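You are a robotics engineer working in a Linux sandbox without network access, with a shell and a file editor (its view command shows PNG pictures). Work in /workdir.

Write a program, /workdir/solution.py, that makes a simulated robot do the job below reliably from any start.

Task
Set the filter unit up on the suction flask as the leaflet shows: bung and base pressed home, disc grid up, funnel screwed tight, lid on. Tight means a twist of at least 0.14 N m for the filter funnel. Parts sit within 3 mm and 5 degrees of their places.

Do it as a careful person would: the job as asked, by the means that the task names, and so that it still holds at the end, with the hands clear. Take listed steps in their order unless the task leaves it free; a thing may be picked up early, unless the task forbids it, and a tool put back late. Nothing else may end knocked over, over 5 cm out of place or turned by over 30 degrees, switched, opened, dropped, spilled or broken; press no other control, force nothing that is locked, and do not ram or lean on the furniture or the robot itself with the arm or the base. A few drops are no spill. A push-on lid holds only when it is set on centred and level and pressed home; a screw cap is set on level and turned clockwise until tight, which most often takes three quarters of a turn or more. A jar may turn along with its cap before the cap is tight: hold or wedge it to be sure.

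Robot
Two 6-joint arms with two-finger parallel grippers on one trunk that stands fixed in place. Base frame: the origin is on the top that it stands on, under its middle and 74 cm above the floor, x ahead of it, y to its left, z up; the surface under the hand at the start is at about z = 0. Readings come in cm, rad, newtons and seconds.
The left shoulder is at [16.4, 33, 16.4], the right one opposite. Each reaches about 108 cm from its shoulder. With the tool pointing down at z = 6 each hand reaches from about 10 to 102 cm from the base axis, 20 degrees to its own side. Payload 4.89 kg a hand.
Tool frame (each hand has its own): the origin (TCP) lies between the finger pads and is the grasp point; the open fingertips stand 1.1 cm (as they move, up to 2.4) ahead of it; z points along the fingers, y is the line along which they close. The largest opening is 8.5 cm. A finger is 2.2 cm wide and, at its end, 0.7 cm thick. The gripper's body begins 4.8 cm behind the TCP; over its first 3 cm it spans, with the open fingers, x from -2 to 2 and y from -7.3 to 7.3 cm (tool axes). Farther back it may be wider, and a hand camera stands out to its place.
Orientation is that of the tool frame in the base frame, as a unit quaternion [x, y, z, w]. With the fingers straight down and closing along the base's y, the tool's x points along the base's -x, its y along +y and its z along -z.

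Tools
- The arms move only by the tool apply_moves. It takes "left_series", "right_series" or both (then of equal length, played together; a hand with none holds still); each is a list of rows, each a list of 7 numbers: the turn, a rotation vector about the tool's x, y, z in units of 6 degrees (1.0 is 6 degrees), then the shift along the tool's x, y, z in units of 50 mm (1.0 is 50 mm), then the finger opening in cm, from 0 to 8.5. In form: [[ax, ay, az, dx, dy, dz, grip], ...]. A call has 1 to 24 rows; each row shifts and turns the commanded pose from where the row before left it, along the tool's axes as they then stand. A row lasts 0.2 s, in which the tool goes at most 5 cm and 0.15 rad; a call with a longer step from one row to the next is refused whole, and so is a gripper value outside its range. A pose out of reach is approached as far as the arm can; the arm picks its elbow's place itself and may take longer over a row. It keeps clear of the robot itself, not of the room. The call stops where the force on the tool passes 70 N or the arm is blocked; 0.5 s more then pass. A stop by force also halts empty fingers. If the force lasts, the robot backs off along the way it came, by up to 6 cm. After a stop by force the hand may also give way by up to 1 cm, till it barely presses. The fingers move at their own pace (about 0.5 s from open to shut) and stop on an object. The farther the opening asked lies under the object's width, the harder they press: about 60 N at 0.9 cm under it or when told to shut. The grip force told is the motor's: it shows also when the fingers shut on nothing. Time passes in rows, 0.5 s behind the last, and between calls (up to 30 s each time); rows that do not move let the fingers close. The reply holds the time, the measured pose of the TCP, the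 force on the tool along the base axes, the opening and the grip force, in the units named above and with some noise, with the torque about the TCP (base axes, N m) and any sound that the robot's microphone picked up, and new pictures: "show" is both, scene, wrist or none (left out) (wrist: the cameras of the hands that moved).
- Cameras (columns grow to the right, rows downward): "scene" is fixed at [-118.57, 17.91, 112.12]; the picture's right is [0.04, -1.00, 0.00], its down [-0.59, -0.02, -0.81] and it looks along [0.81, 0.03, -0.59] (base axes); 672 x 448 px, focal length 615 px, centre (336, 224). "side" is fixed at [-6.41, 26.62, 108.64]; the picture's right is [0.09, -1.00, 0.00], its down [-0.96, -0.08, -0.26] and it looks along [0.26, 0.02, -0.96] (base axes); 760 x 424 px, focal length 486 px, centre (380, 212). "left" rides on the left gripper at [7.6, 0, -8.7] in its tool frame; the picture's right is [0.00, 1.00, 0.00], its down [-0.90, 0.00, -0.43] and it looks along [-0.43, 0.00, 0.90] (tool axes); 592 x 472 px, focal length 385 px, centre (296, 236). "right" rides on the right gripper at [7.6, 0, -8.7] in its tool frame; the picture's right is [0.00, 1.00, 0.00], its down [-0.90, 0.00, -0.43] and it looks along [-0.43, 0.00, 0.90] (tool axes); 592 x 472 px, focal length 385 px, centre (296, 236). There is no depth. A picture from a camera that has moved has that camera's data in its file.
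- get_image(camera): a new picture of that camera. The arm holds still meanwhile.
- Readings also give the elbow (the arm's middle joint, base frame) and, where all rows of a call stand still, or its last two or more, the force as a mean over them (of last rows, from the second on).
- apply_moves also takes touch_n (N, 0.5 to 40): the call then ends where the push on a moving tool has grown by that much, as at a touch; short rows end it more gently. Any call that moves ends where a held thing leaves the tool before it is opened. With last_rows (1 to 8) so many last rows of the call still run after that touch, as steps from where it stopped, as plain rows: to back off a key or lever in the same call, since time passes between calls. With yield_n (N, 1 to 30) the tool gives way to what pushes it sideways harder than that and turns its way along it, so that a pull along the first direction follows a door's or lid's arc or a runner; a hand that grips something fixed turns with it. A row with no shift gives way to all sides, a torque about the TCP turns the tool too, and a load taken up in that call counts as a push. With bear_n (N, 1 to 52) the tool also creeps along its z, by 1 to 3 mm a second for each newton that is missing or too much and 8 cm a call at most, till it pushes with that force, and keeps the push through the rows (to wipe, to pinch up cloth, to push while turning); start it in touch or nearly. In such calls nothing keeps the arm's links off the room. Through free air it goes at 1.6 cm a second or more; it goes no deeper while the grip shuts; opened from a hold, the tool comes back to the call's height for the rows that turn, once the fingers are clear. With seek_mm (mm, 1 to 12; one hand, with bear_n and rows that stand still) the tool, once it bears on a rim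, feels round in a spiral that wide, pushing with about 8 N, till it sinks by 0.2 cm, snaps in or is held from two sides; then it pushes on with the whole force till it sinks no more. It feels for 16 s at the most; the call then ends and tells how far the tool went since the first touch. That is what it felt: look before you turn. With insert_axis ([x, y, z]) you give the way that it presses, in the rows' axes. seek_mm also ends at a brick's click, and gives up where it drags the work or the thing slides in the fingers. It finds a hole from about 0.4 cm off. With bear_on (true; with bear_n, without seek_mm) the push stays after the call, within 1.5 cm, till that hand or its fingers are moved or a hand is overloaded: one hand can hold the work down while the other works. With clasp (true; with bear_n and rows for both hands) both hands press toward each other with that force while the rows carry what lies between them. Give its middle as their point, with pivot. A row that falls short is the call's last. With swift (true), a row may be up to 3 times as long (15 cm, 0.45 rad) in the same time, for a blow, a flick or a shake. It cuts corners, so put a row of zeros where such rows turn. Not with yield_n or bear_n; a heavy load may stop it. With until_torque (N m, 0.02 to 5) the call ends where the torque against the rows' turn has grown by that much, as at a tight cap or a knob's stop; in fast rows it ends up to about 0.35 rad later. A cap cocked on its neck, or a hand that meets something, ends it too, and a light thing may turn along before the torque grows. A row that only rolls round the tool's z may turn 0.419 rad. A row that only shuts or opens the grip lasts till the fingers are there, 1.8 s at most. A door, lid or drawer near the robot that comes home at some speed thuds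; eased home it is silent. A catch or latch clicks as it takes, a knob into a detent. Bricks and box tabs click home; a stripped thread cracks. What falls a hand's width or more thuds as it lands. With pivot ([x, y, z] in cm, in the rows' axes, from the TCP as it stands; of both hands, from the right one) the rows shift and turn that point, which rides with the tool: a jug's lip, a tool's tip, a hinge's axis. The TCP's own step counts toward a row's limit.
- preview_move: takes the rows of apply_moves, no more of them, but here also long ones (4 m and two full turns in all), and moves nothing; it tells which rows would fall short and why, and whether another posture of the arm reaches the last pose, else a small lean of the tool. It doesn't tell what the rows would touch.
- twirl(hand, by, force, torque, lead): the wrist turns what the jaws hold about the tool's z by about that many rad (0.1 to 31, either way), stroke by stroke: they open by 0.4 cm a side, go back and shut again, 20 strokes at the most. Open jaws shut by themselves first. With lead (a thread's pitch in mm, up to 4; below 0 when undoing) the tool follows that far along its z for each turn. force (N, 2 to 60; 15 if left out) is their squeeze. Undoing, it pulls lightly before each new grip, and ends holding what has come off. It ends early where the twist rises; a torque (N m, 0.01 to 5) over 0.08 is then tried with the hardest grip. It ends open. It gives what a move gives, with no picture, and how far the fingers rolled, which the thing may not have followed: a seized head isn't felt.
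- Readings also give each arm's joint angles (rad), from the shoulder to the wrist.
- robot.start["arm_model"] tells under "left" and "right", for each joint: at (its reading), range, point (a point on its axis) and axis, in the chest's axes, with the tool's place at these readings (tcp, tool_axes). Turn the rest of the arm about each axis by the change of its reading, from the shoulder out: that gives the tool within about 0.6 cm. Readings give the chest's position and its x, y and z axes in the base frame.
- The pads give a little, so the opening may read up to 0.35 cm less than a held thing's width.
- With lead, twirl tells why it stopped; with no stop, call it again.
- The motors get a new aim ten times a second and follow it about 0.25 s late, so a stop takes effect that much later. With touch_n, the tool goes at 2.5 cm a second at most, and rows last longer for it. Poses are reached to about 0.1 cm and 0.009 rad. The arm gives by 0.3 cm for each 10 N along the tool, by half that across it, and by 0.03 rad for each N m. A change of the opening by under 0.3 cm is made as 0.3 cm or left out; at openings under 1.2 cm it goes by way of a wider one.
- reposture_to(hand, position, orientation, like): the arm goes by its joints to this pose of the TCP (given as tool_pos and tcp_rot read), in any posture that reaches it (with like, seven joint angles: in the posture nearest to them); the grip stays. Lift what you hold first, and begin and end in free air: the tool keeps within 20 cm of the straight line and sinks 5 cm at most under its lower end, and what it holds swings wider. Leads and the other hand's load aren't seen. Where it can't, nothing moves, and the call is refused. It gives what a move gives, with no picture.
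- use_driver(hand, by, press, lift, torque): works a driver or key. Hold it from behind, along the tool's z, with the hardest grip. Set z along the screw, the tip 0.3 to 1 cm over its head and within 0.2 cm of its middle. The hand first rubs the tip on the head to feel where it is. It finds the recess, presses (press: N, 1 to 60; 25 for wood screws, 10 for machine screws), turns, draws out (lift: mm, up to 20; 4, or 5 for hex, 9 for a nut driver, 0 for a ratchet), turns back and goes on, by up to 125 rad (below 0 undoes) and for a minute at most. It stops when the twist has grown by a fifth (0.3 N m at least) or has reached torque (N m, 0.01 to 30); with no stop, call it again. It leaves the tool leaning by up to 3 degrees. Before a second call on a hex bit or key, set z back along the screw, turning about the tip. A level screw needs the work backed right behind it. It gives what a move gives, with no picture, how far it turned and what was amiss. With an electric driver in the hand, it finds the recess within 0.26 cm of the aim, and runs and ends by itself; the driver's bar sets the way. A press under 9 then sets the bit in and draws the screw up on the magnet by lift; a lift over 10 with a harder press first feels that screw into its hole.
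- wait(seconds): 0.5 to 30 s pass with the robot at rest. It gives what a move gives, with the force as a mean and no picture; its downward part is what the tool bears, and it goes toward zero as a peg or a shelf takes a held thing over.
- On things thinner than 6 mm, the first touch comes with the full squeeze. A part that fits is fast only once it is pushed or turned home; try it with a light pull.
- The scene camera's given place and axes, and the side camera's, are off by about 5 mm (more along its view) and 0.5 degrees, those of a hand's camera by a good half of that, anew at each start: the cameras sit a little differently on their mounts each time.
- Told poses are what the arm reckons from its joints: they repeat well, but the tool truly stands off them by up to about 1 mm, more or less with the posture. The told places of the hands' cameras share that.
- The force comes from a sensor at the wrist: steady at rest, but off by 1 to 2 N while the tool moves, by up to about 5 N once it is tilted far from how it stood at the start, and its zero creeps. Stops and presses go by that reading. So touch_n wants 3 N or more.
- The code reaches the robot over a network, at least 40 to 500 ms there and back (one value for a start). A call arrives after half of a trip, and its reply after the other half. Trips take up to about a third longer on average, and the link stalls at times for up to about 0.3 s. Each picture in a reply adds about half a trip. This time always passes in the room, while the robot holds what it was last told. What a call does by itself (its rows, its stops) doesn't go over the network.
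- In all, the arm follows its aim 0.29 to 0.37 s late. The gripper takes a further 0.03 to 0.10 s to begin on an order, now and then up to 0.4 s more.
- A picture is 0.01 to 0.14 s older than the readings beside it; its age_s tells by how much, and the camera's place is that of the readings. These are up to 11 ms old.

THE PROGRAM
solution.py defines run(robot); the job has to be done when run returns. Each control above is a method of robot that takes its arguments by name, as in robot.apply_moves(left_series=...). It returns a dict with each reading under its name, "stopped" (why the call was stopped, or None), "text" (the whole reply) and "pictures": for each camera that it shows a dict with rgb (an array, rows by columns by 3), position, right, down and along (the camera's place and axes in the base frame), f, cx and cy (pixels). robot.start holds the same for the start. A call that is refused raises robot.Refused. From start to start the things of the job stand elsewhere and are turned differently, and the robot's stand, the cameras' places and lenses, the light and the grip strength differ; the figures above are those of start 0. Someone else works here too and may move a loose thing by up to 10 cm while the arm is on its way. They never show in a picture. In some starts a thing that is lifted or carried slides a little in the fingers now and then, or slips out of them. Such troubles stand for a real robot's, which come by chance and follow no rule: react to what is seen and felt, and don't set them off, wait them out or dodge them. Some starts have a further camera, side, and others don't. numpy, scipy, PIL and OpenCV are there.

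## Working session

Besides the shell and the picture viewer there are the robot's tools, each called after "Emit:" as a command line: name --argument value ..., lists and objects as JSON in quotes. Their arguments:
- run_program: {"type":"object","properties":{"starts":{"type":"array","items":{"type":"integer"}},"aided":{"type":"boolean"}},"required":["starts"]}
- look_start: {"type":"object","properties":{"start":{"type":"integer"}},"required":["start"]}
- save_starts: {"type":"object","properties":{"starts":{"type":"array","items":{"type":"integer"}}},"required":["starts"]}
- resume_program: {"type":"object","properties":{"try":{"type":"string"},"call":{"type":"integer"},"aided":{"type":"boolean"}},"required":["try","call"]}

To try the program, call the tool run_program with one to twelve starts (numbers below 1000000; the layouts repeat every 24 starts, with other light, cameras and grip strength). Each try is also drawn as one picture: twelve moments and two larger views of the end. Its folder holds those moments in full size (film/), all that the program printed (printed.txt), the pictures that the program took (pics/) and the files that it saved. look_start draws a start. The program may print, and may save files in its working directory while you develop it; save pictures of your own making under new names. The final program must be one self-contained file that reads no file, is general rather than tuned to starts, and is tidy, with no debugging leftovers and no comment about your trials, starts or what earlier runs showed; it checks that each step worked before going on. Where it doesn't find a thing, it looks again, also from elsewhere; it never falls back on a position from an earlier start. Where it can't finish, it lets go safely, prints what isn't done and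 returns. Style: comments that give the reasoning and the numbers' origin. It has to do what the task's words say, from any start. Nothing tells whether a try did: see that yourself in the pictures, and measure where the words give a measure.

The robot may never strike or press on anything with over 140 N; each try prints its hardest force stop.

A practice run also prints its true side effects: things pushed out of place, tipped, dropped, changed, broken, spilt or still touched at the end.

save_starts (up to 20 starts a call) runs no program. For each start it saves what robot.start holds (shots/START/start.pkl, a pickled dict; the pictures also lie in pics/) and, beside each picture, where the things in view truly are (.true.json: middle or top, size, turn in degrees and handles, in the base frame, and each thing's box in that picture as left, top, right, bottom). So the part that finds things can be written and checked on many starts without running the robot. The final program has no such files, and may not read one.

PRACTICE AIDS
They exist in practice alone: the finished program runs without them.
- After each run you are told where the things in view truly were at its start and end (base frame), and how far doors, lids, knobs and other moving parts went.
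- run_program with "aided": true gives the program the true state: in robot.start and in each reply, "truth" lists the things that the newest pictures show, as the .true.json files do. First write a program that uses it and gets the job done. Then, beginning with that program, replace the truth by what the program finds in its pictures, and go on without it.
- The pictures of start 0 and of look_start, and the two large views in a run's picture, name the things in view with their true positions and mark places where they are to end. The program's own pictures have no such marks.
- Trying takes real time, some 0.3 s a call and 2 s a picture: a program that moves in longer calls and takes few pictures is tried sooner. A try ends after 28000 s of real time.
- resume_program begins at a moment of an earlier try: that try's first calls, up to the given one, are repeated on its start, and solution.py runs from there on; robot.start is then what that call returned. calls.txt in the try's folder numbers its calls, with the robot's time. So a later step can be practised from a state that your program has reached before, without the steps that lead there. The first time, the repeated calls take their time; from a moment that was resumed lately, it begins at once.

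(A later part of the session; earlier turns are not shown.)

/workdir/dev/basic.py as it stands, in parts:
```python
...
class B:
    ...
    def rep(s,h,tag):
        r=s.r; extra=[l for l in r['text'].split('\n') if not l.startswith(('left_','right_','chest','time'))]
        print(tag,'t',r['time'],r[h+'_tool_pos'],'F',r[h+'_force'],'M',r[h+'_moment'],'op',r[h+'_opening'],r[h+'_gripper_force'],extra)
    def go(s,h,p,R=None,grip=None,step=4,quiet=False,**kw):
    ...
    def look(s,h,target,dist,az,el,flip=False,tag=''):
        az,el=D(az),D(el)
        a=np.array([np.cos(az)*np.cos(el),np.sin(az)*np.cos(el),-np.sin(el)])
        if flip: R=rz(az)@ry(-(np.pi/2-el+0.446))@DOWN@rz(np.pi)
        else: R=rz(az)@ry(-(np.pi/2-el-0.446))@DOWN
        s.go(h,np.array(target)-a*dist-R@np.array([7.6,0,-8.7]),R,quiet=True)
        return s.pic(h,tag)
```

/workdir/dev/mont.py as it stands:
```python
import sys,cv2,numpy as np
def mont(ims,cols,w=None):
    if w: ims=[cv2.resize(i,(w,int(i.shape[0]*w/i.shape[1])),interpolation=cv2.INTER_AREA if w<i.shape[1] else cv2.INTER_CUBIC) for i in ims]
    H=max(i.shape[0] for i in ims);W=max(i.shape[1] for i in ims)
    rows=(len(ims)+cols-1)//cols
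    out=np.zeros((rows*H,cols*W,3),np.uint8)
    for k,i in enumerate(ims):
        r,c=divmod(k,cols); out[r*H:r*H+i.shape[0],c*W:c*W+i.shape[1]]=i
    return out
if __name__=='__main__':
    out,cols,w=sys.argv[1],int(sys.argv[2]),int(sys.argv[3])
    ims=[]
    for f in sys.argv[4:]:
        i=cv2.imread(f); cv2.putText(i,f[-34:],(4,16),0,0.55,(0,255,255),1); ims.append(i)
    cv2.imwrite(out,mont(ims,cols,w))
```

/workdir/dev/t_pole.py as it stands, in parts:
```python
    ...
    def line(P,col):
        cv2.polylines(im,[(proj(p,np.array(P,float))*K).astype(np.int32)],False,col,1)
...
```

Emit:
run_program --starts '[6]' --aided true

```text
start 6: the program ran to its end; ended at 20 s after 18 calls; force stops 0; side effects: none; picture: runs/005_start6/film.png
truly, at the start (base frame, cm): suction flask middle [50.8, -24.7, 5.5], turned -121.0 degrees; filter disc middle [58.3, -46.6, 0.5], turned 161.0 degrees; funnel lid middle [42.7, -37.9, 1.3], turned 84.0 degrees; silicone bung middle [38.6, -18.6, 1.4], turned 143.0 degrees; filter base middle [60.3, -33.1, 2.8], turned -140.0 degrees; filter funnel middle [47.0, -12.5, 2.8], turned -32.0 degrees; filter leaflet middle [38.3, -70.0, 13.3], turned 129.0 degrees; stem holder middle [68.2, -54.1, 1.8], turned 135.0 degrees; green oxygen sensor middle [23.6, -8.1, 4.3], turned 135.0 degrees
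truly, at the end (base frame, cm): suction flask middle [50.8, -24.7, 5.5], turned -121.0 degrees; filter disc middle [58.3, -46.6, 0.5], turned 161.0 degrees; funnel lid middle [42.7, -37.9, 1.3], turned 84.0 degrees; silicone bung middle [38.6, -18.6, 1.4], turned 143.0 degrees; filter base middle [60.3, -33.1, 2.8], turned -140.0 degrees; filter funnel middle [47.0, -12.5, 2.8], turned -32.0 degrees
entre': [38.6, -18.6, 1.4], 'size': [4.2, 4.2, 2.7], 'yaw': 143.0, 'tilt': 0, 'foot_top_z': [0.0, 2.7]}, {'name': 'filter base', 'centre': [60.3, -33.1, 2.8], 'size': [5.6, 5.6, 8.2], 'yaw': -140.0, 'tilt': 90, 'foot_top_z': [0.0, 5.6]}, {'name': 'filter funnel', 'centre': [47.0, -12.5, 2.8], 'size': [5.8, 5.8, 7.8], 'yaw': -32.0, 'tilt': 91, 'foot_top_z': [-0.1, 5.8]}], 'pictures': {}}
{'stopped': None, 'text': 'every row is in reach', 'every row is in reach': '', 'truth': [{'name': 'suction flask', 'centre': [50.8, -24.7, 5.5], 'size': [9.2, 8.7, 11.0], 'yaw': -121.0, 'tilt': 0, 'foot_top_z': [0.0, 11.0]}, {'name': 'filter disc', 'centre': [58.3, -46.6, 0.5], 'size': [4.1, 4.1, 0.9], 'yaw': 161.0, 'tilt': 0, 'foot_top_z': [0.0, 0.9]}, {'name': 'funnel lid', 'centre': [42.7, -37.9, 1.3], 'size': [5.7, 5.7, 2.6], 'yaw': 84.0, 'tilt': 0, 'foot_top_z': [0.0, 2.6]}, {'name': 'silicone bung', 'centre': [38.6, -18.6, 1.4], 'size': [4.2, 4.2, 2.7], 'yaw': 143.0, 'tilt': 0, 'foot_top_z': [0.0, 2.7]}, {'name': 'filter base', 'centre': [60.3, -33.1, 2.8], 'size': [5.6, 5.6, 8.2], 'yaw': -140.0, 'tilt': 90, 'foot_top_z': [0.0, 5.6]}, {'name': 'filter funnel', 'centre': [47.0, -12.5, 2.8], 'size': [5.8, 5.8, 7.8], 'yaw': -32.0, 'tilt': 91, 'foot_top_z': [-0.1, 5.8]}], 'pictures': {}}
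{'stopped': None, 'text': 'right hand would fall short: row 3, 4, 5, 6 (row 3: joint 6 at its end (1 is at the shoulder); short by 5.2 cm and 0.0 rad; another posture of the arm reaches the last pose)', 'right hand would fall short': 'row 3, 4, 5, 6 (row 3: joint 6 at its end (1 is at the shoulder); short by 5.2 cm and 0.0 rad; another posture of the arm reaches the last pose)', 'truth': [{'name': 'suction flask', 'centre': [50.8, -24.7, 5.5], 'size': [9.2, 8.7, 11.0], 'yaw': -121.0, 'tilt': 0, 'foot_top_z': [0.0, 11.0]}, {'name': 'filter disc', 'centre': [58.3, -46.6, 0.5], 'size': [4.1, 4.1, 0.9], 'yaw': 161.0, 'tilt': 0, 'foot_top_z': [0.0, 0.9]}, {'name': 'funnel lid', 'centre': [42.7, -37.9, 1.3], 'size': [5.7, 5.7, 2.6], 'yaw': 84.0, 'tilt': 0, 'foot_top_z': [0.0, 2.6]}, {'name': 'silicone bung', 'centre': [38.6, -18.6, 1.4], 'size': [4.2, 4.2, 2.7], 'yaw': 143.0, 'tilt': 0, 'foot_top_z': [0.0, 2.7]}, {'name': 'filter base', 'centre': [60.3, -33.1, 2.8], 'size': [5.6, 5.6, 8.2], 'yaw': -140.0, 'tilt': 90, 'foot_top_z': [0.0, 5.6]}, {'name': 'filter funnel', 'centre': [47.0, -12.5, 2.8], 'size': [5.8, 5.8, 7.8], 'yaw': -32.0, 'tilt': 91, 'foot_top_z': [-0.1, 5.8]}], 'pictures': {}}
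```

```bash
cd /workdir; cut -c1-200 runs/005_start6/printed.txt; cat > dev/t_grip.py <<'E'
import pickle,cv2,numpy as np,sys
sys.path.insert(0,'dev')
from mont import mont
from scipy.spatial.transform import Rotation as Rot
def proj(p,X):
    d=np.atleast_2d(X)-p['position']; z=d@p['along']
    return np.stack([p['cx']+p['f']*(d@p['right'])/z,p['cy']+p['f']*(d@p['down'])/z],-1)
def ortho(p,o,a,b,ra,rb,k,step=2,gain=2.2):
    u,v=np.meshgrid(np.arange(ra[0],ra[1],1/k),np.arange(rb[0],rb[1],1/k))
    m=proj(p,o+u[...,None]*a+v[...,None]*b).astype(np.float32)-0.5
    im=cv2.remap(np.ascontiguousarray(p['rgb'][...,::-1]),m[...,0],m[...,1],cv2.INTER_CUBIC)
    im=(255*(im/255.)**(1/gain)).astype(np.uint8); g=im.copy()
    for x in np.arange(ra[0],ra[1],step):
        cv2.line(g,(int((x-ra[0])*k),0),(int((x-ra[0])*k),9999),(0,0,255),1)
    for y in np.arange(rb[0],rb[1],step):
        cv2.line(g,(0,int((y-rb[0])*k)),(9999,int((y-rb[0])*k)),(0,0,255),1)
    im=cv2.addWeighted(im,.75,g,.25,0)
    for x in np.arange(ra[0],ra[1],step): cv2.putText(im,'%g'%x,(int((x-ra[0])*k)+2,12),0,.4,(0,255,255),1)
    for y in np.arange(rb[0],rb[1],step): cv2.putText(im,'%g'%y,(2,int((y-rb[0])*k)-2),0,.4,(0,255,255),1)
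    return im
if __name__=='__main__':
    S=pickle.load(open('runs/005_start6/shots.pkl','rb')); ims=[]
    for p in S[:-1]:
        if p['hand']=='left': continue
        o=np.array(p['read']['left_tool_pos']);R=Rot.from_quat(p['read']['left_tcp_rot']).as_matrix()
        a=R[:,1] if abs(R[0,1])>.5 else R[:,0]
        ims.append(ortho(p,o,a,R[:,2],(-12,12),(-28,4),18))
    cv2.imwrite('v/m1.png',mont(ims,4))
E
python3 dev/t_grip.py
```

```text
go [ 48. -50.  42.] t 1.7 [48.07, -49.96, 42.04] F [-0.5, 0.8, -1.0] M [-0.15, -0.08, 0.01] op 8.52 0.1 ["right joints allow a turn about the tool's z of: [3.491, -2.443]"]
go [56.  5. 30.] t 4.8 [55.98, 5.03, 29.96] F [-0.2, 0.5, -0.7] M [-0.07, -0.01, -0.03] op 8.52 0.1 ["left joints allow a turn about the tool's z of: [5.061, -1.047]"]
still t 10.1 [55.98, 5.01, 29.98] F [-0.7, 0.7, -0.6] M [-0.1, -0.09, -0.02] op 4.03 0.0 ["left joints allow a turn about the tool's z of: [5.061, -1.047]"]
still t 11.9 [55.98, 5.01, 29.98] F [-0.5, 0.7, -0.8] M [-0.09, -0.08, -0.03] op 0.0 40.8 ["left joints allow a turn about the tool's z of: [5.061, -1.047]"]
go [56.  5. 30.] t 15.2 [55.96, 5.0, 29.95] F [-0.8, 0.4, -0.3] M [-0.04, -0.11, 0.01] op 8.47 0.0 ["left joints allow a turn about the tool's z of: [3.491, -2.618]"]
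go [45. 35. 35.] t 18.1 [45.0, 34.96, 34.98] F [-0.5, 0.4, -0.7] M [-0.06, -0.08, -0.02] op 8.47 0.1 ["left joints allow a turn about the tool's z of: [2.793, -3.142]"]
{'stopped': None, 'text': 'right hand would fall short: row 4, 5, 6 (row 4: joint 3 at its end (1 is at the shoulder); short by 3.2 cm and 0.0 rad; no clear posture reaches the last pose from here)', 
{'stopped': None, 'text': 'every row is in reach', 'every row is in reach': '', 'truth': [{'name': 'suction flask', 'centre': [50.8, -24.7, 5.5], 'size': [9.2, 8.7, 11.0], 'yaw': -121.0, 'tilt': 0, 'f
{'stopped': None, 'text': 'right hand would fall short: row 3, 4, 5, 6 (row 3: joint 6 at its end (1 is at the shoulder); short by 5.2 cm and 0.0 rad; another posture of the arm reaches the last pose)
```

View /workdir/v/m1.png

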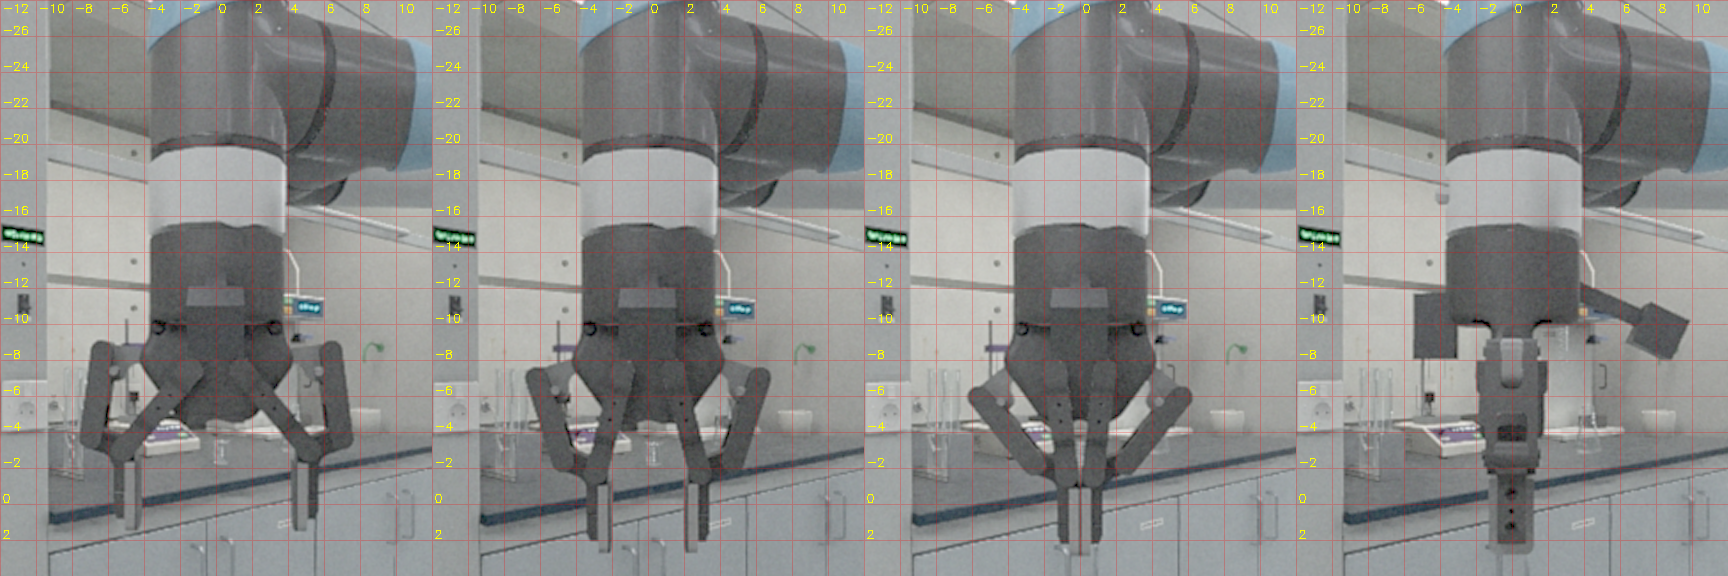

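```bash
cd /workdir; cat > src/10_geometry.py <<'E'
import itertools

import cv2
import numpy as np
from scipy import ndimage
from scipy.optimize import least_squares
from scipy.spatial.transform import Rotation

# ---------------------------------------------------------------------------
# Geometry. Lengths are in cm, angles in rad, poses are 4 x 4 matrices.
# ---------------------------------------------------------------------------

X, Y, Z = np.eye(3)
HANDS = ("left", "right")
OTHER = {"left": "right", "right": "left"}
DEG = np.pi / 180


class Setback(Exception):
    """A step did not work out; it may be tried again from a fresh look."""


def norm(v):
    return np.sqrt(np.sum(np.square(v), axis=-1))


def unit(v):
    return v / np.maximum(norm(v), 1e-9)[..., None]


def angle(a, b):
    return np.arccos(np.clip(np.sum(unit(a) * unit(b), axis=-1), -1, 1))


def flat(v):
    return v * np.array([1.0, 1.0, 0.0])


def heading(a):
    return np.array([np.cos(a), np.sin(a), 0.0])


def circle(n):
    return np.arange(n) * 2 * np.pi / n


def shift(v):
    pose = np.eye(4)
    pose[:3, 3] = v
    return pose


def turn(rotvec):
    pose = np.eye(4)
    pose[:3, :3] = cv2.Rodrigues(np.asarray(rotvec, float))[0]
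    return pose


def rotvec(pose):
    return Rotation.from_matrix(pose[..., :3, :3]).as_rotvec()


def inv(pose):
    return np.linalg.inv(pose)


def apply(pose, points):
    return points @ pose[:3, :3].T + pose[:3, 3]


def frame(origin, z, x=None):
    """The pose at origin with that z axis, and its x axis as near to x as can be."""
    z = unit(np.asarray(z, float))
    if x is None:
        x = Z if abs(z[2]) < 0.95 else X
    y = unit(np.cross(z, x))
    pose = shift(origin)
    pose[:3, :3] = np.c_[np.cross(y, z), y, z]
    return pose


def line(a, b, steps):
    """The poses that lead straight from a (left out) to b."""
    spin = rotvec(inv(a) @ b)
    return np.array([shift(t * (b[:3, 3] - a[:3, 3])) @ a @ turn(t * spin)
                     for t in np.arange(1, steps + 1) / steps])


def cylinder(a, b, radius):
    """An obstacle: middle, axis, half length, radius."""
    a, b = np.asarray(a, float), np.asarray(b, float)
    return np.r_[(a + b) / 2, unit(b - a), norm(b - a) / 2, radius]


def distance_to_cylinders(points, cylinders):
    """Signed distance from each point to the nearest of the cylinders."""
    cylinders = np.asarray(cylinders, np.float32)
    middle, axis = cylinders[:, :3], cylinders[:, 3:6]
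    p = points.reshape(-1, 3).T.astype(np.float32)
    along = axis @ p - np.sum(middle * axis, 1)[:, None]
    square = np.sum(p * p, 0) - 2 * middle @ p + np.sum(middle * middle, 1)[:, None]
    out = np.sqrt(np.maximum(square - along * along, 0)) - cylinders[:, 7:8]
    end = np.abs(along) - cylinders[:, 6:7]
    gap = np.where((out > 0) & (end > 0), np.sqrt(out * out + end * end), np.maximum(out, end))
    return gap.min(0).reshape(points.shape[:-1])
E
cat > src/20_arm.py <<'E'
# ---------------------------------------------------------------------------
# The arms. Link lengths and joint ranges are those of robot.start["arm_model"].
# The formulas are the right arm's; the left arm is its mirror image.
# ---------------------------------------------------------------------------

SHOULDER = np.array([6.0, -42.0, 16.4])     # where the first two joint axes meet
UPPER_ARM, FOREARM, WRIST_LINK, TOOL_LINK = 42.5, 39.2, 10.0, 24.2
UPPER_SIDE, FORE_SIDE, WRIST_SIDE = 13.8, 0.7, 13.4     # offsets along the shoulder axis
JOINT_LOW = np.array([-2.967, -1.658, 0.035, -1.152, -2.967, -3.054])
JOINT_HIGH = np.array([2.967, 1.955, 2.862, 4.765, 2.967, 3.054])
# Plans keep off the joints' ends, and off the stretched elbow and wrist,
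# where a small step of the tool needs a large one of the joints.
PLAN_LOW = np.maximum(JOINT_LOW + 0.05, [-9, -9, 0.3, -9, 0.25, -9])
PLAN_HIGH = JOINT_HIGH - [0.05, 0.05, 0.04, 0.05, 0.1, 0.05]
MIRROR = {"right": np.array([1.0, 1.0, 1.0, 1.0]), "left": np.array([1.0, -1.0, 1.0, 1.0])}
# About how many cm the arm's outline moves for one rad of each joint.
LEVER = np.array([70.0, 70.0, 55.0, 30.0, 27.0, 12.0])
WIDE_OPEN = 8.5

# The robot's fixed members, as its cameras show them: the mast's foot, plate
# and leaning pole, and each arm's foot and column.
TRUNK = [cylinder([0, 0, 0], [0, 0, 9], 5.7),
         cylinder([4, 0, 8], [4, 0, 11], 4.3),
         cylinder([-3, 0, 8], [-3, 0, 11], 4.0),
         cylinder([-8, 0, 8], [-8, 0, 12], 4.2),
         cylinder([0, 0, 10], [-30, 0, 130], 2.6)]
COLUMN = {hand: [cylinder([6, y, 0], [6, y, 4], 7.6),
                 cylinder([6, y, 4], [6, y, 8], 7.0),
                 cylinder([6, y, 8], [6, y, 23.3], 6.1)]
          for hand, y in (("left", 42), ("right", -42))}


def mirrored(hand, poses):
    return poses * MIRROR[hand][:, None] * MIRROR[hand]


def shoulder_of(hand):
    return SHOULDER * MIRROR[hand][:3]


def links(hand, joints):
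    """For each row of joints: the shoulder's place and the links' directions.

    In order: shoulder, shoulder axis, upper arm, across the upper arm,
    forearm, wrist link, and the tool's x, y and z. Any point of the arm is a
    weighted sum of these nine vectors.
    """
    q = np.atleast_2d(joints)[:, :, None]
    out = np.cos(q[:, 0]) * X + np.sin(q[:, 0]) * Y
    side = np.cos(q[:, 0]) * Y - np.sin(q[:, 0]) * X

    def leaning(a):
        return np.sin(a) * out + np.cos(a) * Z

    pitch = q[:, 1] + q[:, 2] - q[:, 3]
    wrist, down = leaning(pitch + np.pi / 2), leaning(pitch + np.pi)
    z = down * np.sin(q[:, 4]) + side * np.cos(q[:, 4])
    across = down * np.cos(q[:, 4]) - side * np.sin(q[:, 4])
    x = -wrist * np.cos(q[:, 5]) - across * np.sin(q[:, 5])
    y = (wrist * np.sin(q[:, 5]) - across * np.cos(q[:, 5])) * MIRROR[hand][1]
    return np.stack([SHOULDER + 0 * out, side, leaning(q[:, 1]), leaning(q[:, 1] + np.pi / 2),
                     leaning(q[:, 1] + q[:, 2]), wrist, x, y, z], 1) * MIRROR[hand][:3]


def on_tool(x, y, z):
    """The weights for links() of a point of the tool frame."""
    return [1, WRIST_SIDE, UPPER_ARM, 0, FOREARM, WRIST_LINK, x, y, TOOL_LINK + z]


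def tool_poses(hand, joints):
    vectors = links(hand, joints)
    poses = np.tile(np.eye(4), (len(vectors), 1, 1))
    poses[:, :3, :3] = vectors[:, 6:].transpose(0, 2, 1)
    poses[:, :3, 3] = np.array(on_tool(0, 0, 0)) @ vectors
    return poses


def joints_for(hand, poses):
    """Joints for the tool poses, with the elbow up and the wrist unflipped; NaN out of reach."""
    shape = np.shape(poses)[:-2]
    poses = mirrored(hand, np.reshape(poses, (-1, 4, 4)))
    x, z = poses[:, :3, 0], poses[:, :3, 2]
    centre = poses[:, :3, 3] - TOOL_LINK * z - SHOULDER
    with np.errstate(invalid="ignore", divide="ignore"):
        pan = np.arctan2(centre[:, 1], centre[:, 0]) - np.arcsin(WRIST_SIDE / norm(centre[:, :2]))
        out = np.c_[np.cos(pan), np.sin(pan), 0 * pan]
        side = np.cross(Z, out)
        wrist = unit(np.cross(z, side))
        end = centre - WRIST_LINK * wrist
        far, high = np.sum(end * out, 1), end[:, 2]
        elbow = np.arccos((far ** 2 + high ** 2 - UPPER_ARM ** 2 - FOREARM ** 2)
                          / (2 * UPPER_ARM * FOREARM))
        lift = np.arctan2(far, high) - np.arctan2(FOREARM * np.sin(elbow),
                                                  UPPER_ARM + FOREARM * np.cos(elbow))
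        pitch = np.arctan2(-wrist[:, 2], np.sum(wrist * out, 1))
        nod = (lift + elbow - pitch - JOINT_LOW[3]) % (2 * np.pi) + JOINT_LOW[3]
        roll = np.arctan2(-np.sum(x * np.cross(z, wrist), 1), -np.sum(x * wrist, 1))
        q = np.c_[pan, lift, elbow, nod, angle(z, side), roll]
        q[~np.all((q >= PLAN_LOW) & (q <= PLAN_HIGH), 1)] = np.nan
    return q.reshape(shape + (6,))


def fingertip(opening):
    """How far the tips stand ahead of the TCP: 1.1 cm open, 2.4 shut, on links of 5.7 cm."""
    return np.sqrt(5.7 ** 2 - (opening / 2 - 0.55) ** 2) - 3.24


def arm_balls():
    """Balls that cover the links, as the cameras show them: weights for links(), and radius."""
    balls = [[1, s, 0, 0, 0, 0, 0, 0, 0, 6.2] for s in (5, 8, 11, 14)]
    balls += [[1, 17.2 + 0.9 * np.cos(a), 3.6 * np.cos(a), 3.6 * np.sin(a), 0, 0, 0, 0, 0, 2.7]
              for a in circle(8)]
    balls += [[1, UPPER_SIDE, u, 0, 0, 0, 0, 0, 0, 5.0 if 10 < u < 33 else 6.1]
              for u in np.linspace(0, UPPER_ARM, 11)[1:-1]]
    balls += [[1, s, UPPER_ARM, 0, 0, 0, 0, 0, 0, r]
              for s, r in ((15.5, 7), (11, 6.3), (7, 6.3), (2.5, 6))]
    balls += [[1, FORE_SIDE, UPPER_ARM, 0, f, 0, 0, 0, 0, 5.2 if f < 9 else 4.4]
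              for f in np.linspace(0, FOREARM, 11)[1:-1]]
    first_of_wrist = len(balls)
    balls += [[1, s, UPPER_ARM, 0, FOREARM, 0, 0, 0, 0, 4.5] for s in (-1.8, 2, 6, 10)]
    balls += [[1, WRIST_SIDE, UPPER_ARM, 0, FOREARM, w, 0, 0, 0, 4.5] for w in (-2, 2, 6)]
    balls += [on_tool(0, 0, z) + [4.3] for z in (-26, -23, -19.5, -16, -12.5)]
    return np.array(balls), first_of_wrist


ARM_BALLS, FIRST_OF_WRIST = arm_balls()


def gripper_balls(opening):
    """Balls (x, y, z, radius) in the tool frame that cover the gripper and its camera."""
    half, tip = opening / 2, fingertip(opening)
    balls = [[8.2, 0, -9.9, 2.3], [5, 0, -11.5, 1.6], [-4.5, 0, -9.5, 2.2], [-4.5, 0, -11, 2.2],
             [0, 0, -7.4, 2.7]]
    for s in (-1, 1):
        balls += [[0, s * 2.8, -8.3, 2.4],
                  [0, s * (5.3 + 0.2 * half), -6.2 - 0.5 * half, 2.1],
                  [0, s * (3.7 + 0.6 * half), tip - 6.8, 2.1]]
        for x in (-1, 1):
            balls += [[0.9 * x, s * (half + 2.2), tip - 4.8, 1.3],
                      [0.9 * x, s * (half + 0.8), tip - 4.5, 1.1],
                      [0.85 * x, s * (half + 0.33), tip - 0.3, 0.38]]
            balls += [[0.5 * x, s * (half + 0.7), tip - back, 0.75] for back in (1.2, 2.2, 3.2)]
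    return np.array(balls)


def robot_balls(hand, joints, on_the_tool):
    """Centres (rows of joints, balls, 3) and radii of the arm's balls and of those on its tool."""
    riding = np.tile(on_tool(0, 0, 0) + [0], (len(on_the_tool), 1))
    riding[:, 6:] += on_the_tool
    balls = np.vstack([ARM_BALLS, riding])
    return balls[:, :9] @ links(hand, joints), balls[:, 9]


def arm_cylinders(hand, joints):
    """An arm at rest, as an obstacle to the other one."""
    shoulder, side, upper, _, fore, wrist, x, y, z = links(hand, joints)[0]
    elbow = shoulder + UPPER_ARM * upper
    end = elbow + FOREARM * fore
    knee = end + WRIST_SIDE * side
    tcp = knee + WRIST_LINK * wrist + TOOL_LINK * z
    return [cylinder(shoulder, shoulder + 20.8 * side, 6.2),
            cylinder(shoulder + UPPER_SIDE * side, elbow + UPPER_SIDE * side, 5.6),
            cylinder(elbow - 4 * side, elbow + 21 * side, 6.2),
            cylinder(elbow + FORE_SIDE * side, end + FORE_SIDE * side, 4.6),
            cylinder(end - 6 * side, knee, 4.2),
            cylinder(knee - 6 * wrist, knee + WRIST_LINK * wrist, 4.2),
            cylinder(tcp - 30 * z, tcp - 8 * z, 4.2),
            cylinder(tcp - 10 * z - 6 * x, tcp - 10 * z + 10 * x, 2.4),
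            cylinder(tcp - 5 * z - 2 * x, tcp - 5 * z + 2 * x, 8.0)]
E
cat > dev/lib.py <<'E'
import glob as _g
for _f in sorted(_g.glob('/workdir/src/*.py')):
    exec(compile(open(_f).read(),_f,'exec'),globals())
E
cat > dev/t_balls.py <<'E'
import sys,pickle; sys.path.insert(0,'dev')
from lib import *
from mont import mont
from t_grip import proj
ims=[]
def draw(p,r,K,box):
    im=(255*(p['rgb'][...,::-1]/255.)**.6).astype(np.uint8); im=cv2.resize(im,None,fx=K,fy=K,interpolation=cv2.INTER_CUBIC)
    for h in HANDS:
        if p.get('hand')==h: continue
        q=np.delete(r[h+'_joint angles'],2)
        T=tool_poses(h,q); assert np.allclose(joints_for(h,T)[0],q,atol=1e-6) and np.linalg.det(T[0])>0
        assert np.allclose(T[0,:3,:3],Rotation.from_quat(r[h+'_tcp_rot']).as_matrix(),atol=.01)
        c,rad=robot_balls(h,q,gripper_balls(r[h+'_opening'])); m=np.zeros(im.shape[:2],np.uint8)
        for cc,rr in zip(c[0],rad):
            z=(cc-p['position'])@p['along']
            if z<10: continue
            F=frame(cc,cc-p['position']); a=circle(24)
            cv2.fillPoly(m,[(proj(p,apply(F,np.c_[np.cos(a),np.sin(a),0*a]*rr))*K).astype(np.int32)],255)
        cv2.drawContours(im,cv2.findContours(m,cv2.RETR_LIST,cv2.CHAIN_APPROX_NONE)[0],-1,(0,0,255),1)
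    ims.append(im[box[1]*K:box[3]*K,box[0]*K:box[2]*K])
for s,c,box in[(2,'scene',(110,0,410,300)),(8,'scene',(200,0,500,300)),(12,'side',(150,20,450,320))]:
    r=pickle.load(open(f'shots/{s}/start.pkl','rb')); draw(r['pictures'][c],r,2,box)
cv2.imwrite('v/m1.png',mont(ims,3))
E
python3 dev/t_balls.py
```

```text
(no output)
```

View /workdir/v/m1.png

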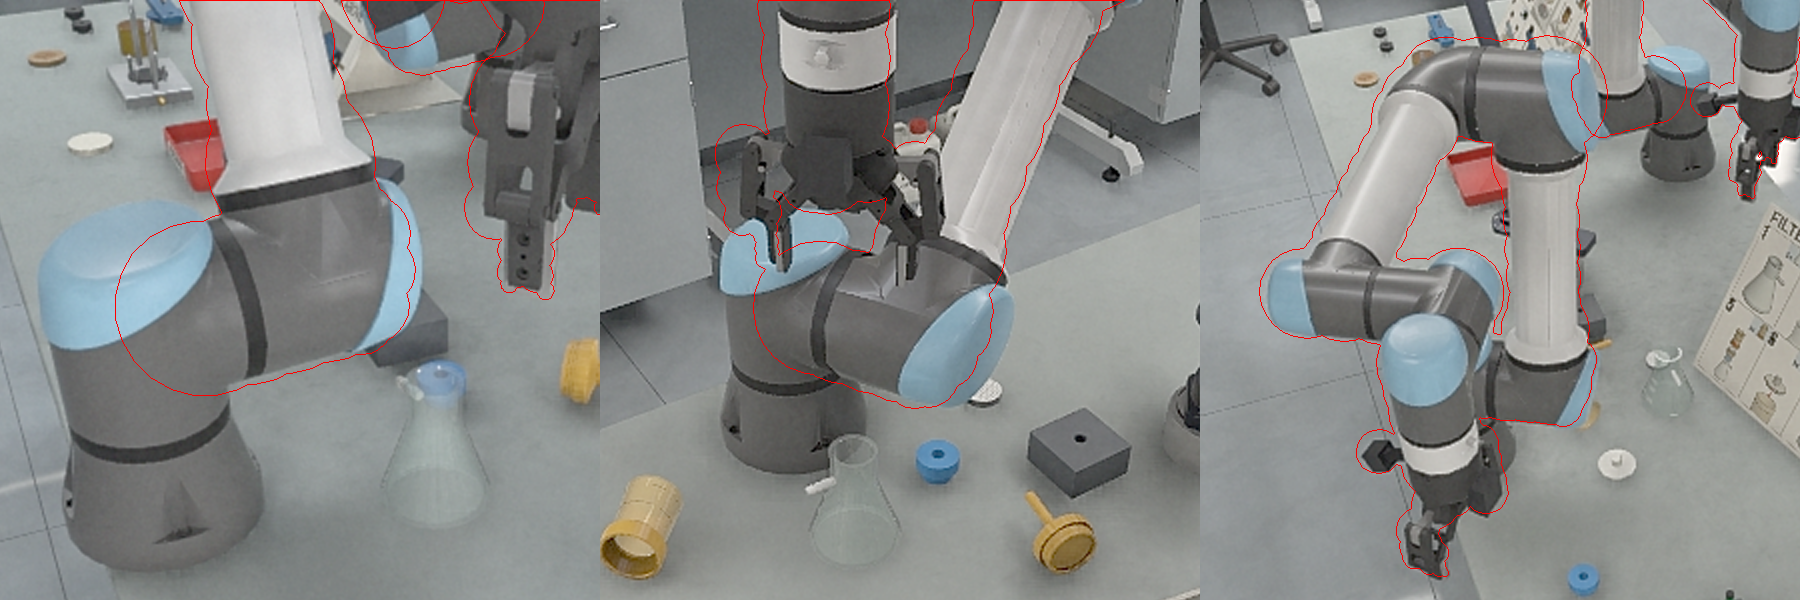

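```bash
cd /workdir; python3 - <<'E'
s=open('src/20_arm.py').read()
s=s.replace("""    balls += [[1, 17.2 + 0.9 * np.cos(a), 3.6 * np.cos(a), 3.6 * np.sin(a), 0, 0, 0, 0, 0, 2.7]
              for a in circle(8)]""","""    balls += [[1, 18.6, 3.8 * np.cos(a), 3.8 * np.sin(a), 0, 0, 0, 0, 0, 2.7] for a in circle(8)]""")
open('src/20_arm.py','w').write(s)
E
cat > src/30_plan.py <<'E'
# ---------------------------------------------------------------------------
# Keeping clear of the room, and finding ways through it.
# ---------------------------------------------------------------------------

GRID_LOW = np.array([-50.0, -125.0, 0.0])   # the map has 1 cm cells and covers both arms' reach
GRID_SIZE = np.array([175, 250, 50])


def cells(points):
    """The map's indices of points, given with two coordinates or with three."""
    n = points.shape[-1]
    index = np.clip(np.rint(points - GRID_LOW[:n]).astype(int), 0, GRID_SIZE[:n] - 1)
    return tuple(np.moveaxis(index, -1, 0))


def distance_field(heights):
    """The distance of every cell from what a height map holds."""
    solid = (np.arange(GRID_SIZE[2]) <= heights[:, :, None]) & (heights[:, :, None] > 0)
    if not solid.any():
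        return np.full(GRID_SIZE, 99.0, np.float32)
    field = ndimage.distance_transform_edt(~solid).astype(np.float32)
    field[:, :, -1] = 99.0      # points above the map are looked up in its top layer
    return field


class Space:
    """Where one arm may be, with a given finger opening and load, while the other stands still."""

    def __init__(self, hand, obstacles, field, on_the_tool):
        self.hand, self.field, self.on_the_tool = hand, field, on_the_tool
        self.obstacles = np.array(TRUNK + COLUMN[OTHER[hand]] + obstacles)

    def gaps(self, joints):
        """The centres of the balls, and what room each has beyond its safety margin."""
        centres, radii = robot_balls(self.hand, joints, self.on_the_tool)
        gap = np.minimum(centres[..., 2], distance_to_cylinders(centres, self.obstacles))
        # The map is good to about one cell.
        gap = np.minimum(gap, self.field[cells(centres)] - 1.0)
        # The wrist and the hand can also meet the arm that carries them.
        shoulder, side, upper, _, fore = links(self.hand, joints).transpose(1, 0, 2)[:5]
        elbow = shoulder + UPPER_ARM * upper + FORE_SIDE * side
        wrist, hand = slice(FIRST_OF_WRIST, None), slice(len(ARM_BALLS), None)
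        gap[:, wrist] = np.minimum(gap[:, wrist],
                                   distance_to_cylinders(centres[:, wrist], COLUMN[self.hand]))
        for which, start, axis, length, radius in (
                (wrist, shoulder, side, 16.5, 6.6),
                (wrist, shoulder + UPPER_SIDE * side, upper, UPPER_ARM, 5.6),
                (hand, elbow, fore, FOREARM, 4.4),
                (hand, elbow + FOREARM * fore - 2 * side, side, 15.0, 4.2)):
            offset = centres[:, which] - start[:, None]
            along = np.clip(offset @ axis[:, :, None], 0, length)
            gap[:, which] = np.minimum(gap[:, which], norm(offset - along * axis[:, None]) - radius)
        # Fingertips must come close to things; the big links have no need to.
        return centres, gap - radii - np.minimum(0.7, 0.18 * radii)

    def clearance(self, joints):
        """The least room left, for joints of any leading shape; -9 where they are NaN."""
        rows = np.reshape(joints, (-1, 6))
        result = np.full(len(rows), -9.0)
        valid = np.flatnonzero(~np.isnan(rows[:, 0]))
        for k in range(0, len(valid), 100):
            result[valid[k:k + 100]] = self.gaps(rows[valid[k:k + 100]])[1].min(1)
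        return result.reshape(np.shape(joints)[:-1])

    def rate(self, sequences):
        """Joints and least clearance of each run of tool poses; -9 where it can't be followed."""
        joints = joints_for(self.hand, np.asarray(sequences))
        # A step of more than 2 rad means that a joint would have to pass its end.
        whole = ~np.isnan(joints).any((1, 2)) & ~(np.abs(np.diff(joints, axis=1)) > 2).any((1, 2))
        room = np.full(len(joints), -9.0)
        room[whole] = self.clearance(joints[whole]).min(1, initial=99.0)
        return joints, room


def between(a, b, spacing):
    """Joints from a (left out) to b, the arm's outline moving by about spacing cm a step."""
    steps = int(norm((b - a) * LEVER) / spacing) + 1
    return a + np.outer(np.arange(1, steps + 1) / steps, b - a)


class Route:
    """A search for a way between two postures, as corners with straight joint moves between."""

    def __init__(self, space, start, goal, berth):
        self.space, self.start, self.goal, self.berth = space, start, goal, berth
        self.ends, self.end_gaps = space.gaps(np.array([start, goal]))
        self.random = np.random.default_rng(0)

    def allowed(self, joints):
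        """Each ball keeps the whole berth, except near where it begins and ends."""
        centres, gaps = self.space.gaps(joints)
        away = norm(centres[:, None] - self.ends)
        need = np.minimum(self.berth, np.min(self.end_gaps - 0.1 + 0.2 * away, axis=1))
        return bool(np.all(gaps >= need))

    def free(self, a, b):
        steps = between(a, b, 1.5)
        return self.allowed(steps[::-6]) and self.allowed(steps)

    def drawn_back(self, joints, back, up):
        pose = tool_poses(self.space.hand, joints)[0]
        return joints_for(self.space.hand, shift(up * Z) @ pose @ shift(-back * Z))

    def over_the_top(self):
        """Straight, or else up, across and down, as low as will do."""
        if self.free(self.start, self.goal):
            return [self.start, self.goal]
        exits = []
        for end in (self.start, self.goal):
            options = [(back + up, self.drawn_back(end, back, up))
                       for back, up in ((0, 4), (5, 0), (0, 9), (5, 9), (0, 16), (0, 24), (0, 34))]
            exits.append([(0, end)] + [(cost, q) for cost, q in options
                                       if not np.isnan(q[0]) and self.free(end, q)])
        for (_, a), (_, b) in sorted(itertools.product(*exits), key=lambda p: p[0][0] + p[1][0]):
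            if self.free(a, b):
                return [self.start, a, b, self.goal]
        return None

    def sample(self):
        if self.random.random() < 0.25:
            return self.random.uniform(PLAN_LOW, PLAN_HIGH)
        middle = self.start + self.random.random(6) * (self.goal - self.start)
        return np.clip(middle + self.random.normal(0, 0.5, 6), PLAN_LOW, PLAN_HIGH)

    def grow(self, tree, target):
        """Extends a tree toward target as far as is free. Gives the node where it got to."""
        nodes, parents = tree
        last = int(np.argmin(norm((np.array(nodes) - target) * LEVER)))
        for step in between(nodes[last], target, 10.0):
            if not self.allowed(between(nodes[last], step, 1.5)):
                break
            nodes.append(step)
            parents.append(last)
            last = len(nodes) - 1
        return last

    def by_trees(self, rounds):
        """Two random trees, grown toward each other (RRT-Connect)."""
        trees = [([self.start], [-1]), ([self.goal], [-1])]
        for k in range(rounds):
            first, second = k % 2, 1 - k % 2
            tips = {first: self.grow(trees[first], self.sample())}
            meeting = trees[first][0][tips[first]]
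            tips[second] = self.grow(trees[second], meeting)
            if np.allclose(trees[second][0][tips[second]], meeting):
                halves = [[], []]
                for side, node in tips.items():
                    while node >= 0:
                        halves[side].append(trees[side][0][node])
                        node = trees[side][1][node]
                return halves[0][::-1] + halves[1][1:]
        return None

    def shortened(self, corners):
        kept, at = [corners[0]], 0
        while at < len(corners) - 1:
            at = next(k for k in range(len(corners) - 1, at, -1)
                      if k == at + 1 or self.free(corners[at], corners[k]))
            kept.append(corners[at])
        return kept

    def find(self, rounds):
        corners = self.over_the_top()
        if corners is None:
            corners = self.by_trees(rounds)
            if corners is None:
                return None
            # Cutting from either end in turn takes most of the random detours out.
            for _ in range(2):
                corners = self.shortened(corners)[::-1]
                corners = [corners[0]] + [q for a, b in zip(corners, corners[1:])
                                          for q in between(a, b, 12.0)]
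        return self.shortened(corners)


def find_route(space, start, goal):
    """A way with a berth of 2.5 cm, or failing that of 1 cm; None if there is neither."""
    return Route(space, start, goal, 2.5).find(250) or Route(space, start, goal, 1.0).find(700)
E
cat > dev/exp.py <<'E'
# experiment harness that uses the truth
import sys,pickle,time,json,glob
sys.path.insert(0,'/workdir/dev')
from lib import *
np.set_printoptions(precision=2,suppress=True,linewidth=170)
DOWN=frame([0,0,0],-Z,-X)
CAM0=frame([7.6,0,-8.7],[-0.4316,0,0.902],Y)
def true_heights(T):
    H=np.zeros(GRID_SIZE[:2]); gx,gy=np.meshgrid(np.arange(GRID_SIZE[0])+GRID_LOW[0],np.arange(GRID_SIZE[1])+GRID_LOW[1],indexing='ij')
    for n,t in T.items():
        if n in NAMES.values(): continue
        a=t['yaw']*DEG; dx,dy=gx-t['centre'][0],gy-t['centre'][1]; u=dx*np.cos(a)+dy*np.sin(a); v=-dx*np.sin(a)+dy*np.cos(a)
        m=(abs(u)<t['size'][0]/2+.5)&(abs(v)<t['size'][1]/2+.5); h=t['foot_top_z'][1]+0*u
        if 'leaflet' in n: h=np.clip((v+10.5)*26.5/18.5,.5,26.5)
        H[m]=np.maximum(H[m],h[m])
    return H
NAMES=dict(flask='suction flask',bung='silicone bung',base='filter base',disc='filter disc',funnel='filter funnel',lid='funnel lid')
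class E:
    def __init__(s,robot,start):
        s.robot=robot; s.r=robot.start; s.shots=[]
        if 'left_tool_pos' not in s.r: s.r=robot.wait(seconds=0.5)
        s.grip={h:(0 if s.r[h+'_gripper_force']>10 else min(8.5,s.r[h+'_opening'])) for h in HANDS}
        s.T={t['name']:t for t in json.load(open(f'/workdir/shots/{start%24}/pics/000_scene.true.json'))['things']}
        s.field=distance_field(true_heights(s.T)); s.upd(robot.start); s.skip=[]; s.load=np.zeros((0,4))
    def upd(s,r): s.T.update({t['name']:t for t in r.get('truth',[])})
    def c(s,n): return np.array(s.T[NAMES[n]]['centre'])
    def yaw(s,n): return s.T[NAMES[n]]['yaw']*DEG
    def q(s,h): return np.delete(s.r[h+'_joint angles'],2)
    def pose(s,h):
        P=shift(s.r[h+'_tool_pos']); P[:3,:3]=Rotation.from_quat(s.r[h+'_tcp_rot']).as_matrix(); return P
    def space(s,h,skip=()):
        obs=arm_cylinders(OTHER[h],s.q(OTHER[h]))
        for k,n in NAMES.items():
            if k in s.skip or k in skip: continue
            t=s.T[n]; ax=heading(t['yaw']*DEG) if t['tilt']>45 else Z
            obs.append(cylinder(t['centre']-ax*t['size'][2]/2,t['centre']+ax*t['size'][2]/2,t['size'][0]/2))
        return Space(h,obs,s.field,np.vstack([gripper_balls(min(8.5,max(0,s.r[h+'_opening']))),s.load]))
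    def rep(s,h,tag):
        r=s.r; extra=[l for l in r['text'].split('\n') if not l.startswith(('left_','right_','chest','time','left joints','right joints'))]
        print(tag,'t',r['time'],r[h+'_tool_pos'],'F',r[h+'_force'],'M',r[h+'_moment'],'op',r[h+'_opening'],r[h+'_gripper_force'],extra or '')
    def follow(s,h,poses,**kw):
        at=s.pose(h); rows=[]
        for P in poses:
            d=inv(at)@P; rows.append([*map(float,rotvec(d)/(6*DEG)),*map(float,d[:3,3]/5),s.grip[h]]); at=P
        for k in range(0,len(rows),24):
            s.r=s.robot.apply_moves(**{h+'_series':rows[k:k+24]},**kw)
            if s.r['stopped']: return False
        return True
    def go(s,h,P,step=2,tag='go',**kw):
        d=inv(s.pose(h))@P; n=int(max(norm(d[:3,3])/step,norm(rotvec(d))/.14))+1
        ok=s.follow(h,line(s.pose(h),P,n),**kw)
        if tag or not ok: s.rep(h,tag)
    def still(s,h,n=1,grip=None,tag='still',**kw):
        if grip is not None: s.grip[h]=grip
        s.r=s.robot.apply_moves(**{h+'_series':[[0,0,0,0,0,0,s.grip[h]]]*n},**kw)
        if tag: s.rep(h,tag)
    def travel(s,h,P):
        sp=s.space(h); q=joints_for(h,P); c=sp.clearance(q)
        if c<0: print('cannot reach',P[:3,3],c); return False
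        way=find_route(sp,s.q(h),q)
        if way is None: print('no way'); return False
        for a,b in zip(way,way[1:]):
            Ps=tool_poses(h,between(a,b,.5)); keep=[]; last=s.pose(h)
            for k in range(len(Ps)):
                d=inv(last)@Ps[k]
                if norm(d[:3,3])>4 or norm(rotvec(d))>.1 or k==len(Ps)-1: keep.append(Ps[k]); last=Ps[k]
            if not s.follow(h,keep): s.rep(h,'travel stopped'); return False
        if norm(s.pose(h)[:3,3]-P[:3,3])>.5: s.rep(h,'travel short')
        return True
    def pic(s,h,tag=''):
        r=s.robot.get_image(camera=h); s.upd(r)
        s.shots.append(dict(r['pictures'][h],hand=h,tag=tag,truth=dict(s.T),read={k:v for k,v in s.r.items() if k!='pictures'})); pickle.dump(s.shots,open('shots.pkl','wb'))
    def tr(s,*names):
        print('   TRUE',*[(n,t['centre'],t['yaw'],t['tilt'],t['foot_top_z']) for n in names for t in [s.T[NAMES[n]]]])
    def best(s,h,seqs,skip=()):
        q,c=s.space(h,skip).rate(seqs); sc=np.where(c>0,np.minimum(c,3)-.01*norm((np.nan_to_num(q[:,0])-s.q(h))*LEVER),-99); k=int(np.argmax(sc))
        return k if c[k]>0 else None
    def look(s,h,target,dist,el,tag='',azs=circle(24)):
        Ps=[]
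        for az in azs:
            a=np.cos(el*DEG)*heading(az)-np.sin(el*DEG)*Z
            for sg in(1,-1): Ps.append([frame(target-dist*a,a,sg*heading(az+np.pi/2))@inv(CAM0)])
        k=s.best(h,Ps)
        if k is None: print('no view',tag); return
        if s.travel(h,Ps[k][0]): s.pic(h,tag)
E
cat > solution.py <<'E'
import sys; sys.path.insert(0,'/workdir/dev')
from exp import *
def run(robot):
    e=E(robot,6); h='right'
    for n in('bung','lid','disc'):
        e.look(h,e.c(n),15,9,n); e.look(h,e.c(n),14,80,n)
    e.look(h,e.c('flask'),22,0,'flask',azs=[e.yaw('flask')+np.pi/2,e.yaw('flask')-np.pi/2])
    e.look(h,e.c('flask')+4*Z,17,0,'flask')
    e.look(h,e.c('flask')+5*Z,14,80,'flask')
    for n in('base','funnel'):
        e.look(h,e.c(n),16,90,n); e.look(h,e.c(n),18,35,n,azs=e.yaw(n)+np.array([0,.3,-.3]))
    # how close to itself does the robot go?
    rng=np.random.default_rng(0); e.travel(h,shift([35,-35,30])@DOWN); q0=e.q(h)
    sp=Space(h,arm_cylinders('left',e.q('left')),e.field*0+99,gripper_balls(8.5)); n=0
    while n<40:
        q=np.clip(q0+rng.normal(0,1,6)*[.6,.8,.6,1.3,1,1.5],PLAN_LOW,PLAN_HIGH); qs=q0+np.outer(np.arange(1,25)/24,q-q0); c=sp.clearance(qs)
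        cen,rad=robot_balls(h,qs,sp.on_the_tool)
        if c.min()>1.5 or (cen[...,2]-rad).min()<3 or c.min()<-4: continue
        n+=1; at=e.pose(h); rows=[]
        for P in tool_poses(h,qs):
            d=inv(at)@P; rows.append([*map(float,rotvec(d)/(6*DEG)),*map(float,d[:3,3]/5),8.5]); at=P
        t=robot.preview_move(right_series=rows)['text']
        if '(row' in t:
            k=int(t.split('(row ')[1].split(':')[0])-1; print('SHORT',c[k-1:k+1],sp.gaps(qs[k])[1].argmin()-len(ARM_BALLS),t.split('(row ')[1][:70])
        else: print('ok',round(c.min(),1),sp.gaps(qs[c.argmin()])[1].argmin()-len(ARM_BALLS),end='; ')
E
```

```text
(no output)
```

Emit:
run_program --starts '[6]' --aided true

```text
start 6: the program ran to its end; ended at 109 s after 94 calls; force stops 0; side effects: none; picture: runs/006_start6/film.png
truly, at the start (base frame, cm): suction flask middle [50.8, -24.7, 5.5], turned -121.0 degrees; filter disc middle [58.3, -46.6, 0.5], turned 161.0 degrees; funnel lid middle [42.7, -37.9, 1.3], turned 84.0 degrees; silicone bung middle [38.6, -18.6, 1.4], turned 143.0 degrees; filter base middle [60.3, -33.1, 2.8], turned -140.0 degrees; filter funnel middle [47.0, -12.5, 2.8], turned -32.0 degrees; filter leaflet middle [38.3, -70.0, 13.3], turned 129.0 degrees; stem holder middle [68.2, -54.1, 1.8], turned 135.0 degrees; green oxygen sensor middle [23.6, -8.1, 4.3], turned 135.0 degrees
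truly, at the end (base frame, cm): suction flask middle [50.8, -24.7, 5.5], turned -121.0 degrees; filter disc middle [58.3, -46.6, 0.5], turned 161.0 degrees; funnel lid middle [42.7, -37.9, 1.3], turned 84.0 degrees; silicone bung middle [38.6, -18.6, 1.4], turned 143.0 degrees; filter base middle [60.3, -33.1, 2.8], turned -140.0 degrees; filter funnel middle [47.0, -12.5, 2.8], turned -32.0 degrees; green oxygen sensor middle [23.6, -8.1, 4.3], turned 135.0 degrees; filter leaflet middle [38.3, -70.0, 13.3], turned 129.0 degrees; blue acidity sensor middle [21.1, -5.5, 4.3], turned 135.0 degrees; yellow turbidity sensor middle [18.5, -3.0, 4.3], turned 135.0 degrees
3: the arm would meet the robot's body; short by 0.5 cm and 0.07 rad;
SHORT [-0.91 -1.25] 10 18: the arm would meet the robot's body; short by 1.7 cm and 0.105 rad
SHORT [1.28 0.78] 6 19: the arm would meet the robot's body; short by 0.8 cm and 0.087 rad
ok -0.1 14; ok -1.6 0; SHORT [-0.54 -1.25] 29 18: the arm would meet the robot's body; short by 0.5 cm and 0.087 rad
SHORT [9.42 9.42] -37 16: joint 5 at its end (1 is at the shoulder); short by 5.9 cm and 0.1
SHORT [2.47 0.84] 31 8: the arm would meet the robot's body; short by 1.0 cm and 0.052 rad;
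ok 0.0 0; SHORT [1.77 1.03] 31 21: the arm would meet the robot's body; short by 0.7 cm and 0.035 rad
SHORT [-0.55 -1.43] 31 22: the arm would meet the robot's body; short by 0.9 cm and 0.035 rad
ok 1.4 6; ok -2.1 -25; ok -1.8 0; SHORT [ 0.29 -0.51] 29 19: the arm would meet the other arm; short by 0.4 cm and 0.017 rad; a
SHORT [ 0.31 -1.14] -5 19: the arm would meet the other arm; short by 0.6 cm and 0.017 rad; a
SHORT [-1.18 -1.99] 29 23: the arm would meet the robot's body; short by 1.4 cm and 0.052 rad
SHORT [-1.41 -1.62] 0 23: the arm would meet the robot's body; short by 0.6 cm and 0.035 rad
SHORT [1.77 0.65] -12 23: the arm would meet the robot's body; short by 0.3 cm and 0.035 rad
SHORT [1.35 0.44] 21 22: the arm would meet the robot's body; short by 1.5 cm and 0.07 rad;
ok -1.6 0; ok 0.5 0; SHORT [-1.37 -1.51] 0 23: the arm would meet the robot's body; short by 0.4 cm and 0.017 rad
SHORT [ 0.65 -0.13] 21 21: the arm would meet the robot's body; short by 1.2 cm and 0.122 rad
SHORT [-0.77 -1.72] 29 23: joint 6 at its end (1 is at the shoulder); short by 2.1 cm and 0.0
SHORT [1.29 0.35] 0 17: the arm would meet the robot's body; short by 2.4 cm and 0.052 rad
SHORT [-1.64 -0.14] 0 24: joint 4 at its end (1 is at the shoulder); short by 0.6 cm and 0.0
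SHORT [0.92 0.61] 6 22: the arm would meet the robot's body; short by 1.7 cm and 0.052 rad
SHORT [1.21 0.16] 16 13: the arm would meet the robot's body; short by 1.0 cm and 0.035 rad
SHORT [ 0.33 -0.35] 0 21: the arm would meet the robot's body; short by 1.0 cm and 0.035 rad
SHORT [4.42 3.84] 0 10: joint 5 at its end (1 is at the shoulder); short by 1.2 cm and 0.0
SHORT [1.04 0.13] 21 23: the arm would meet the robot's body; short by 1.1 cm and 0.087 rad
ok -2.9 0; SHORT [1.67 0.86] 21 21: the arm would meet the robot's body; short by 0.5 cm and 0.07 rad;
ok -0.2 32; SHORT [1.29 0.14] -12 24: the arm would meet the robot's body; short by 0.4 cm and 0.017 rad
```

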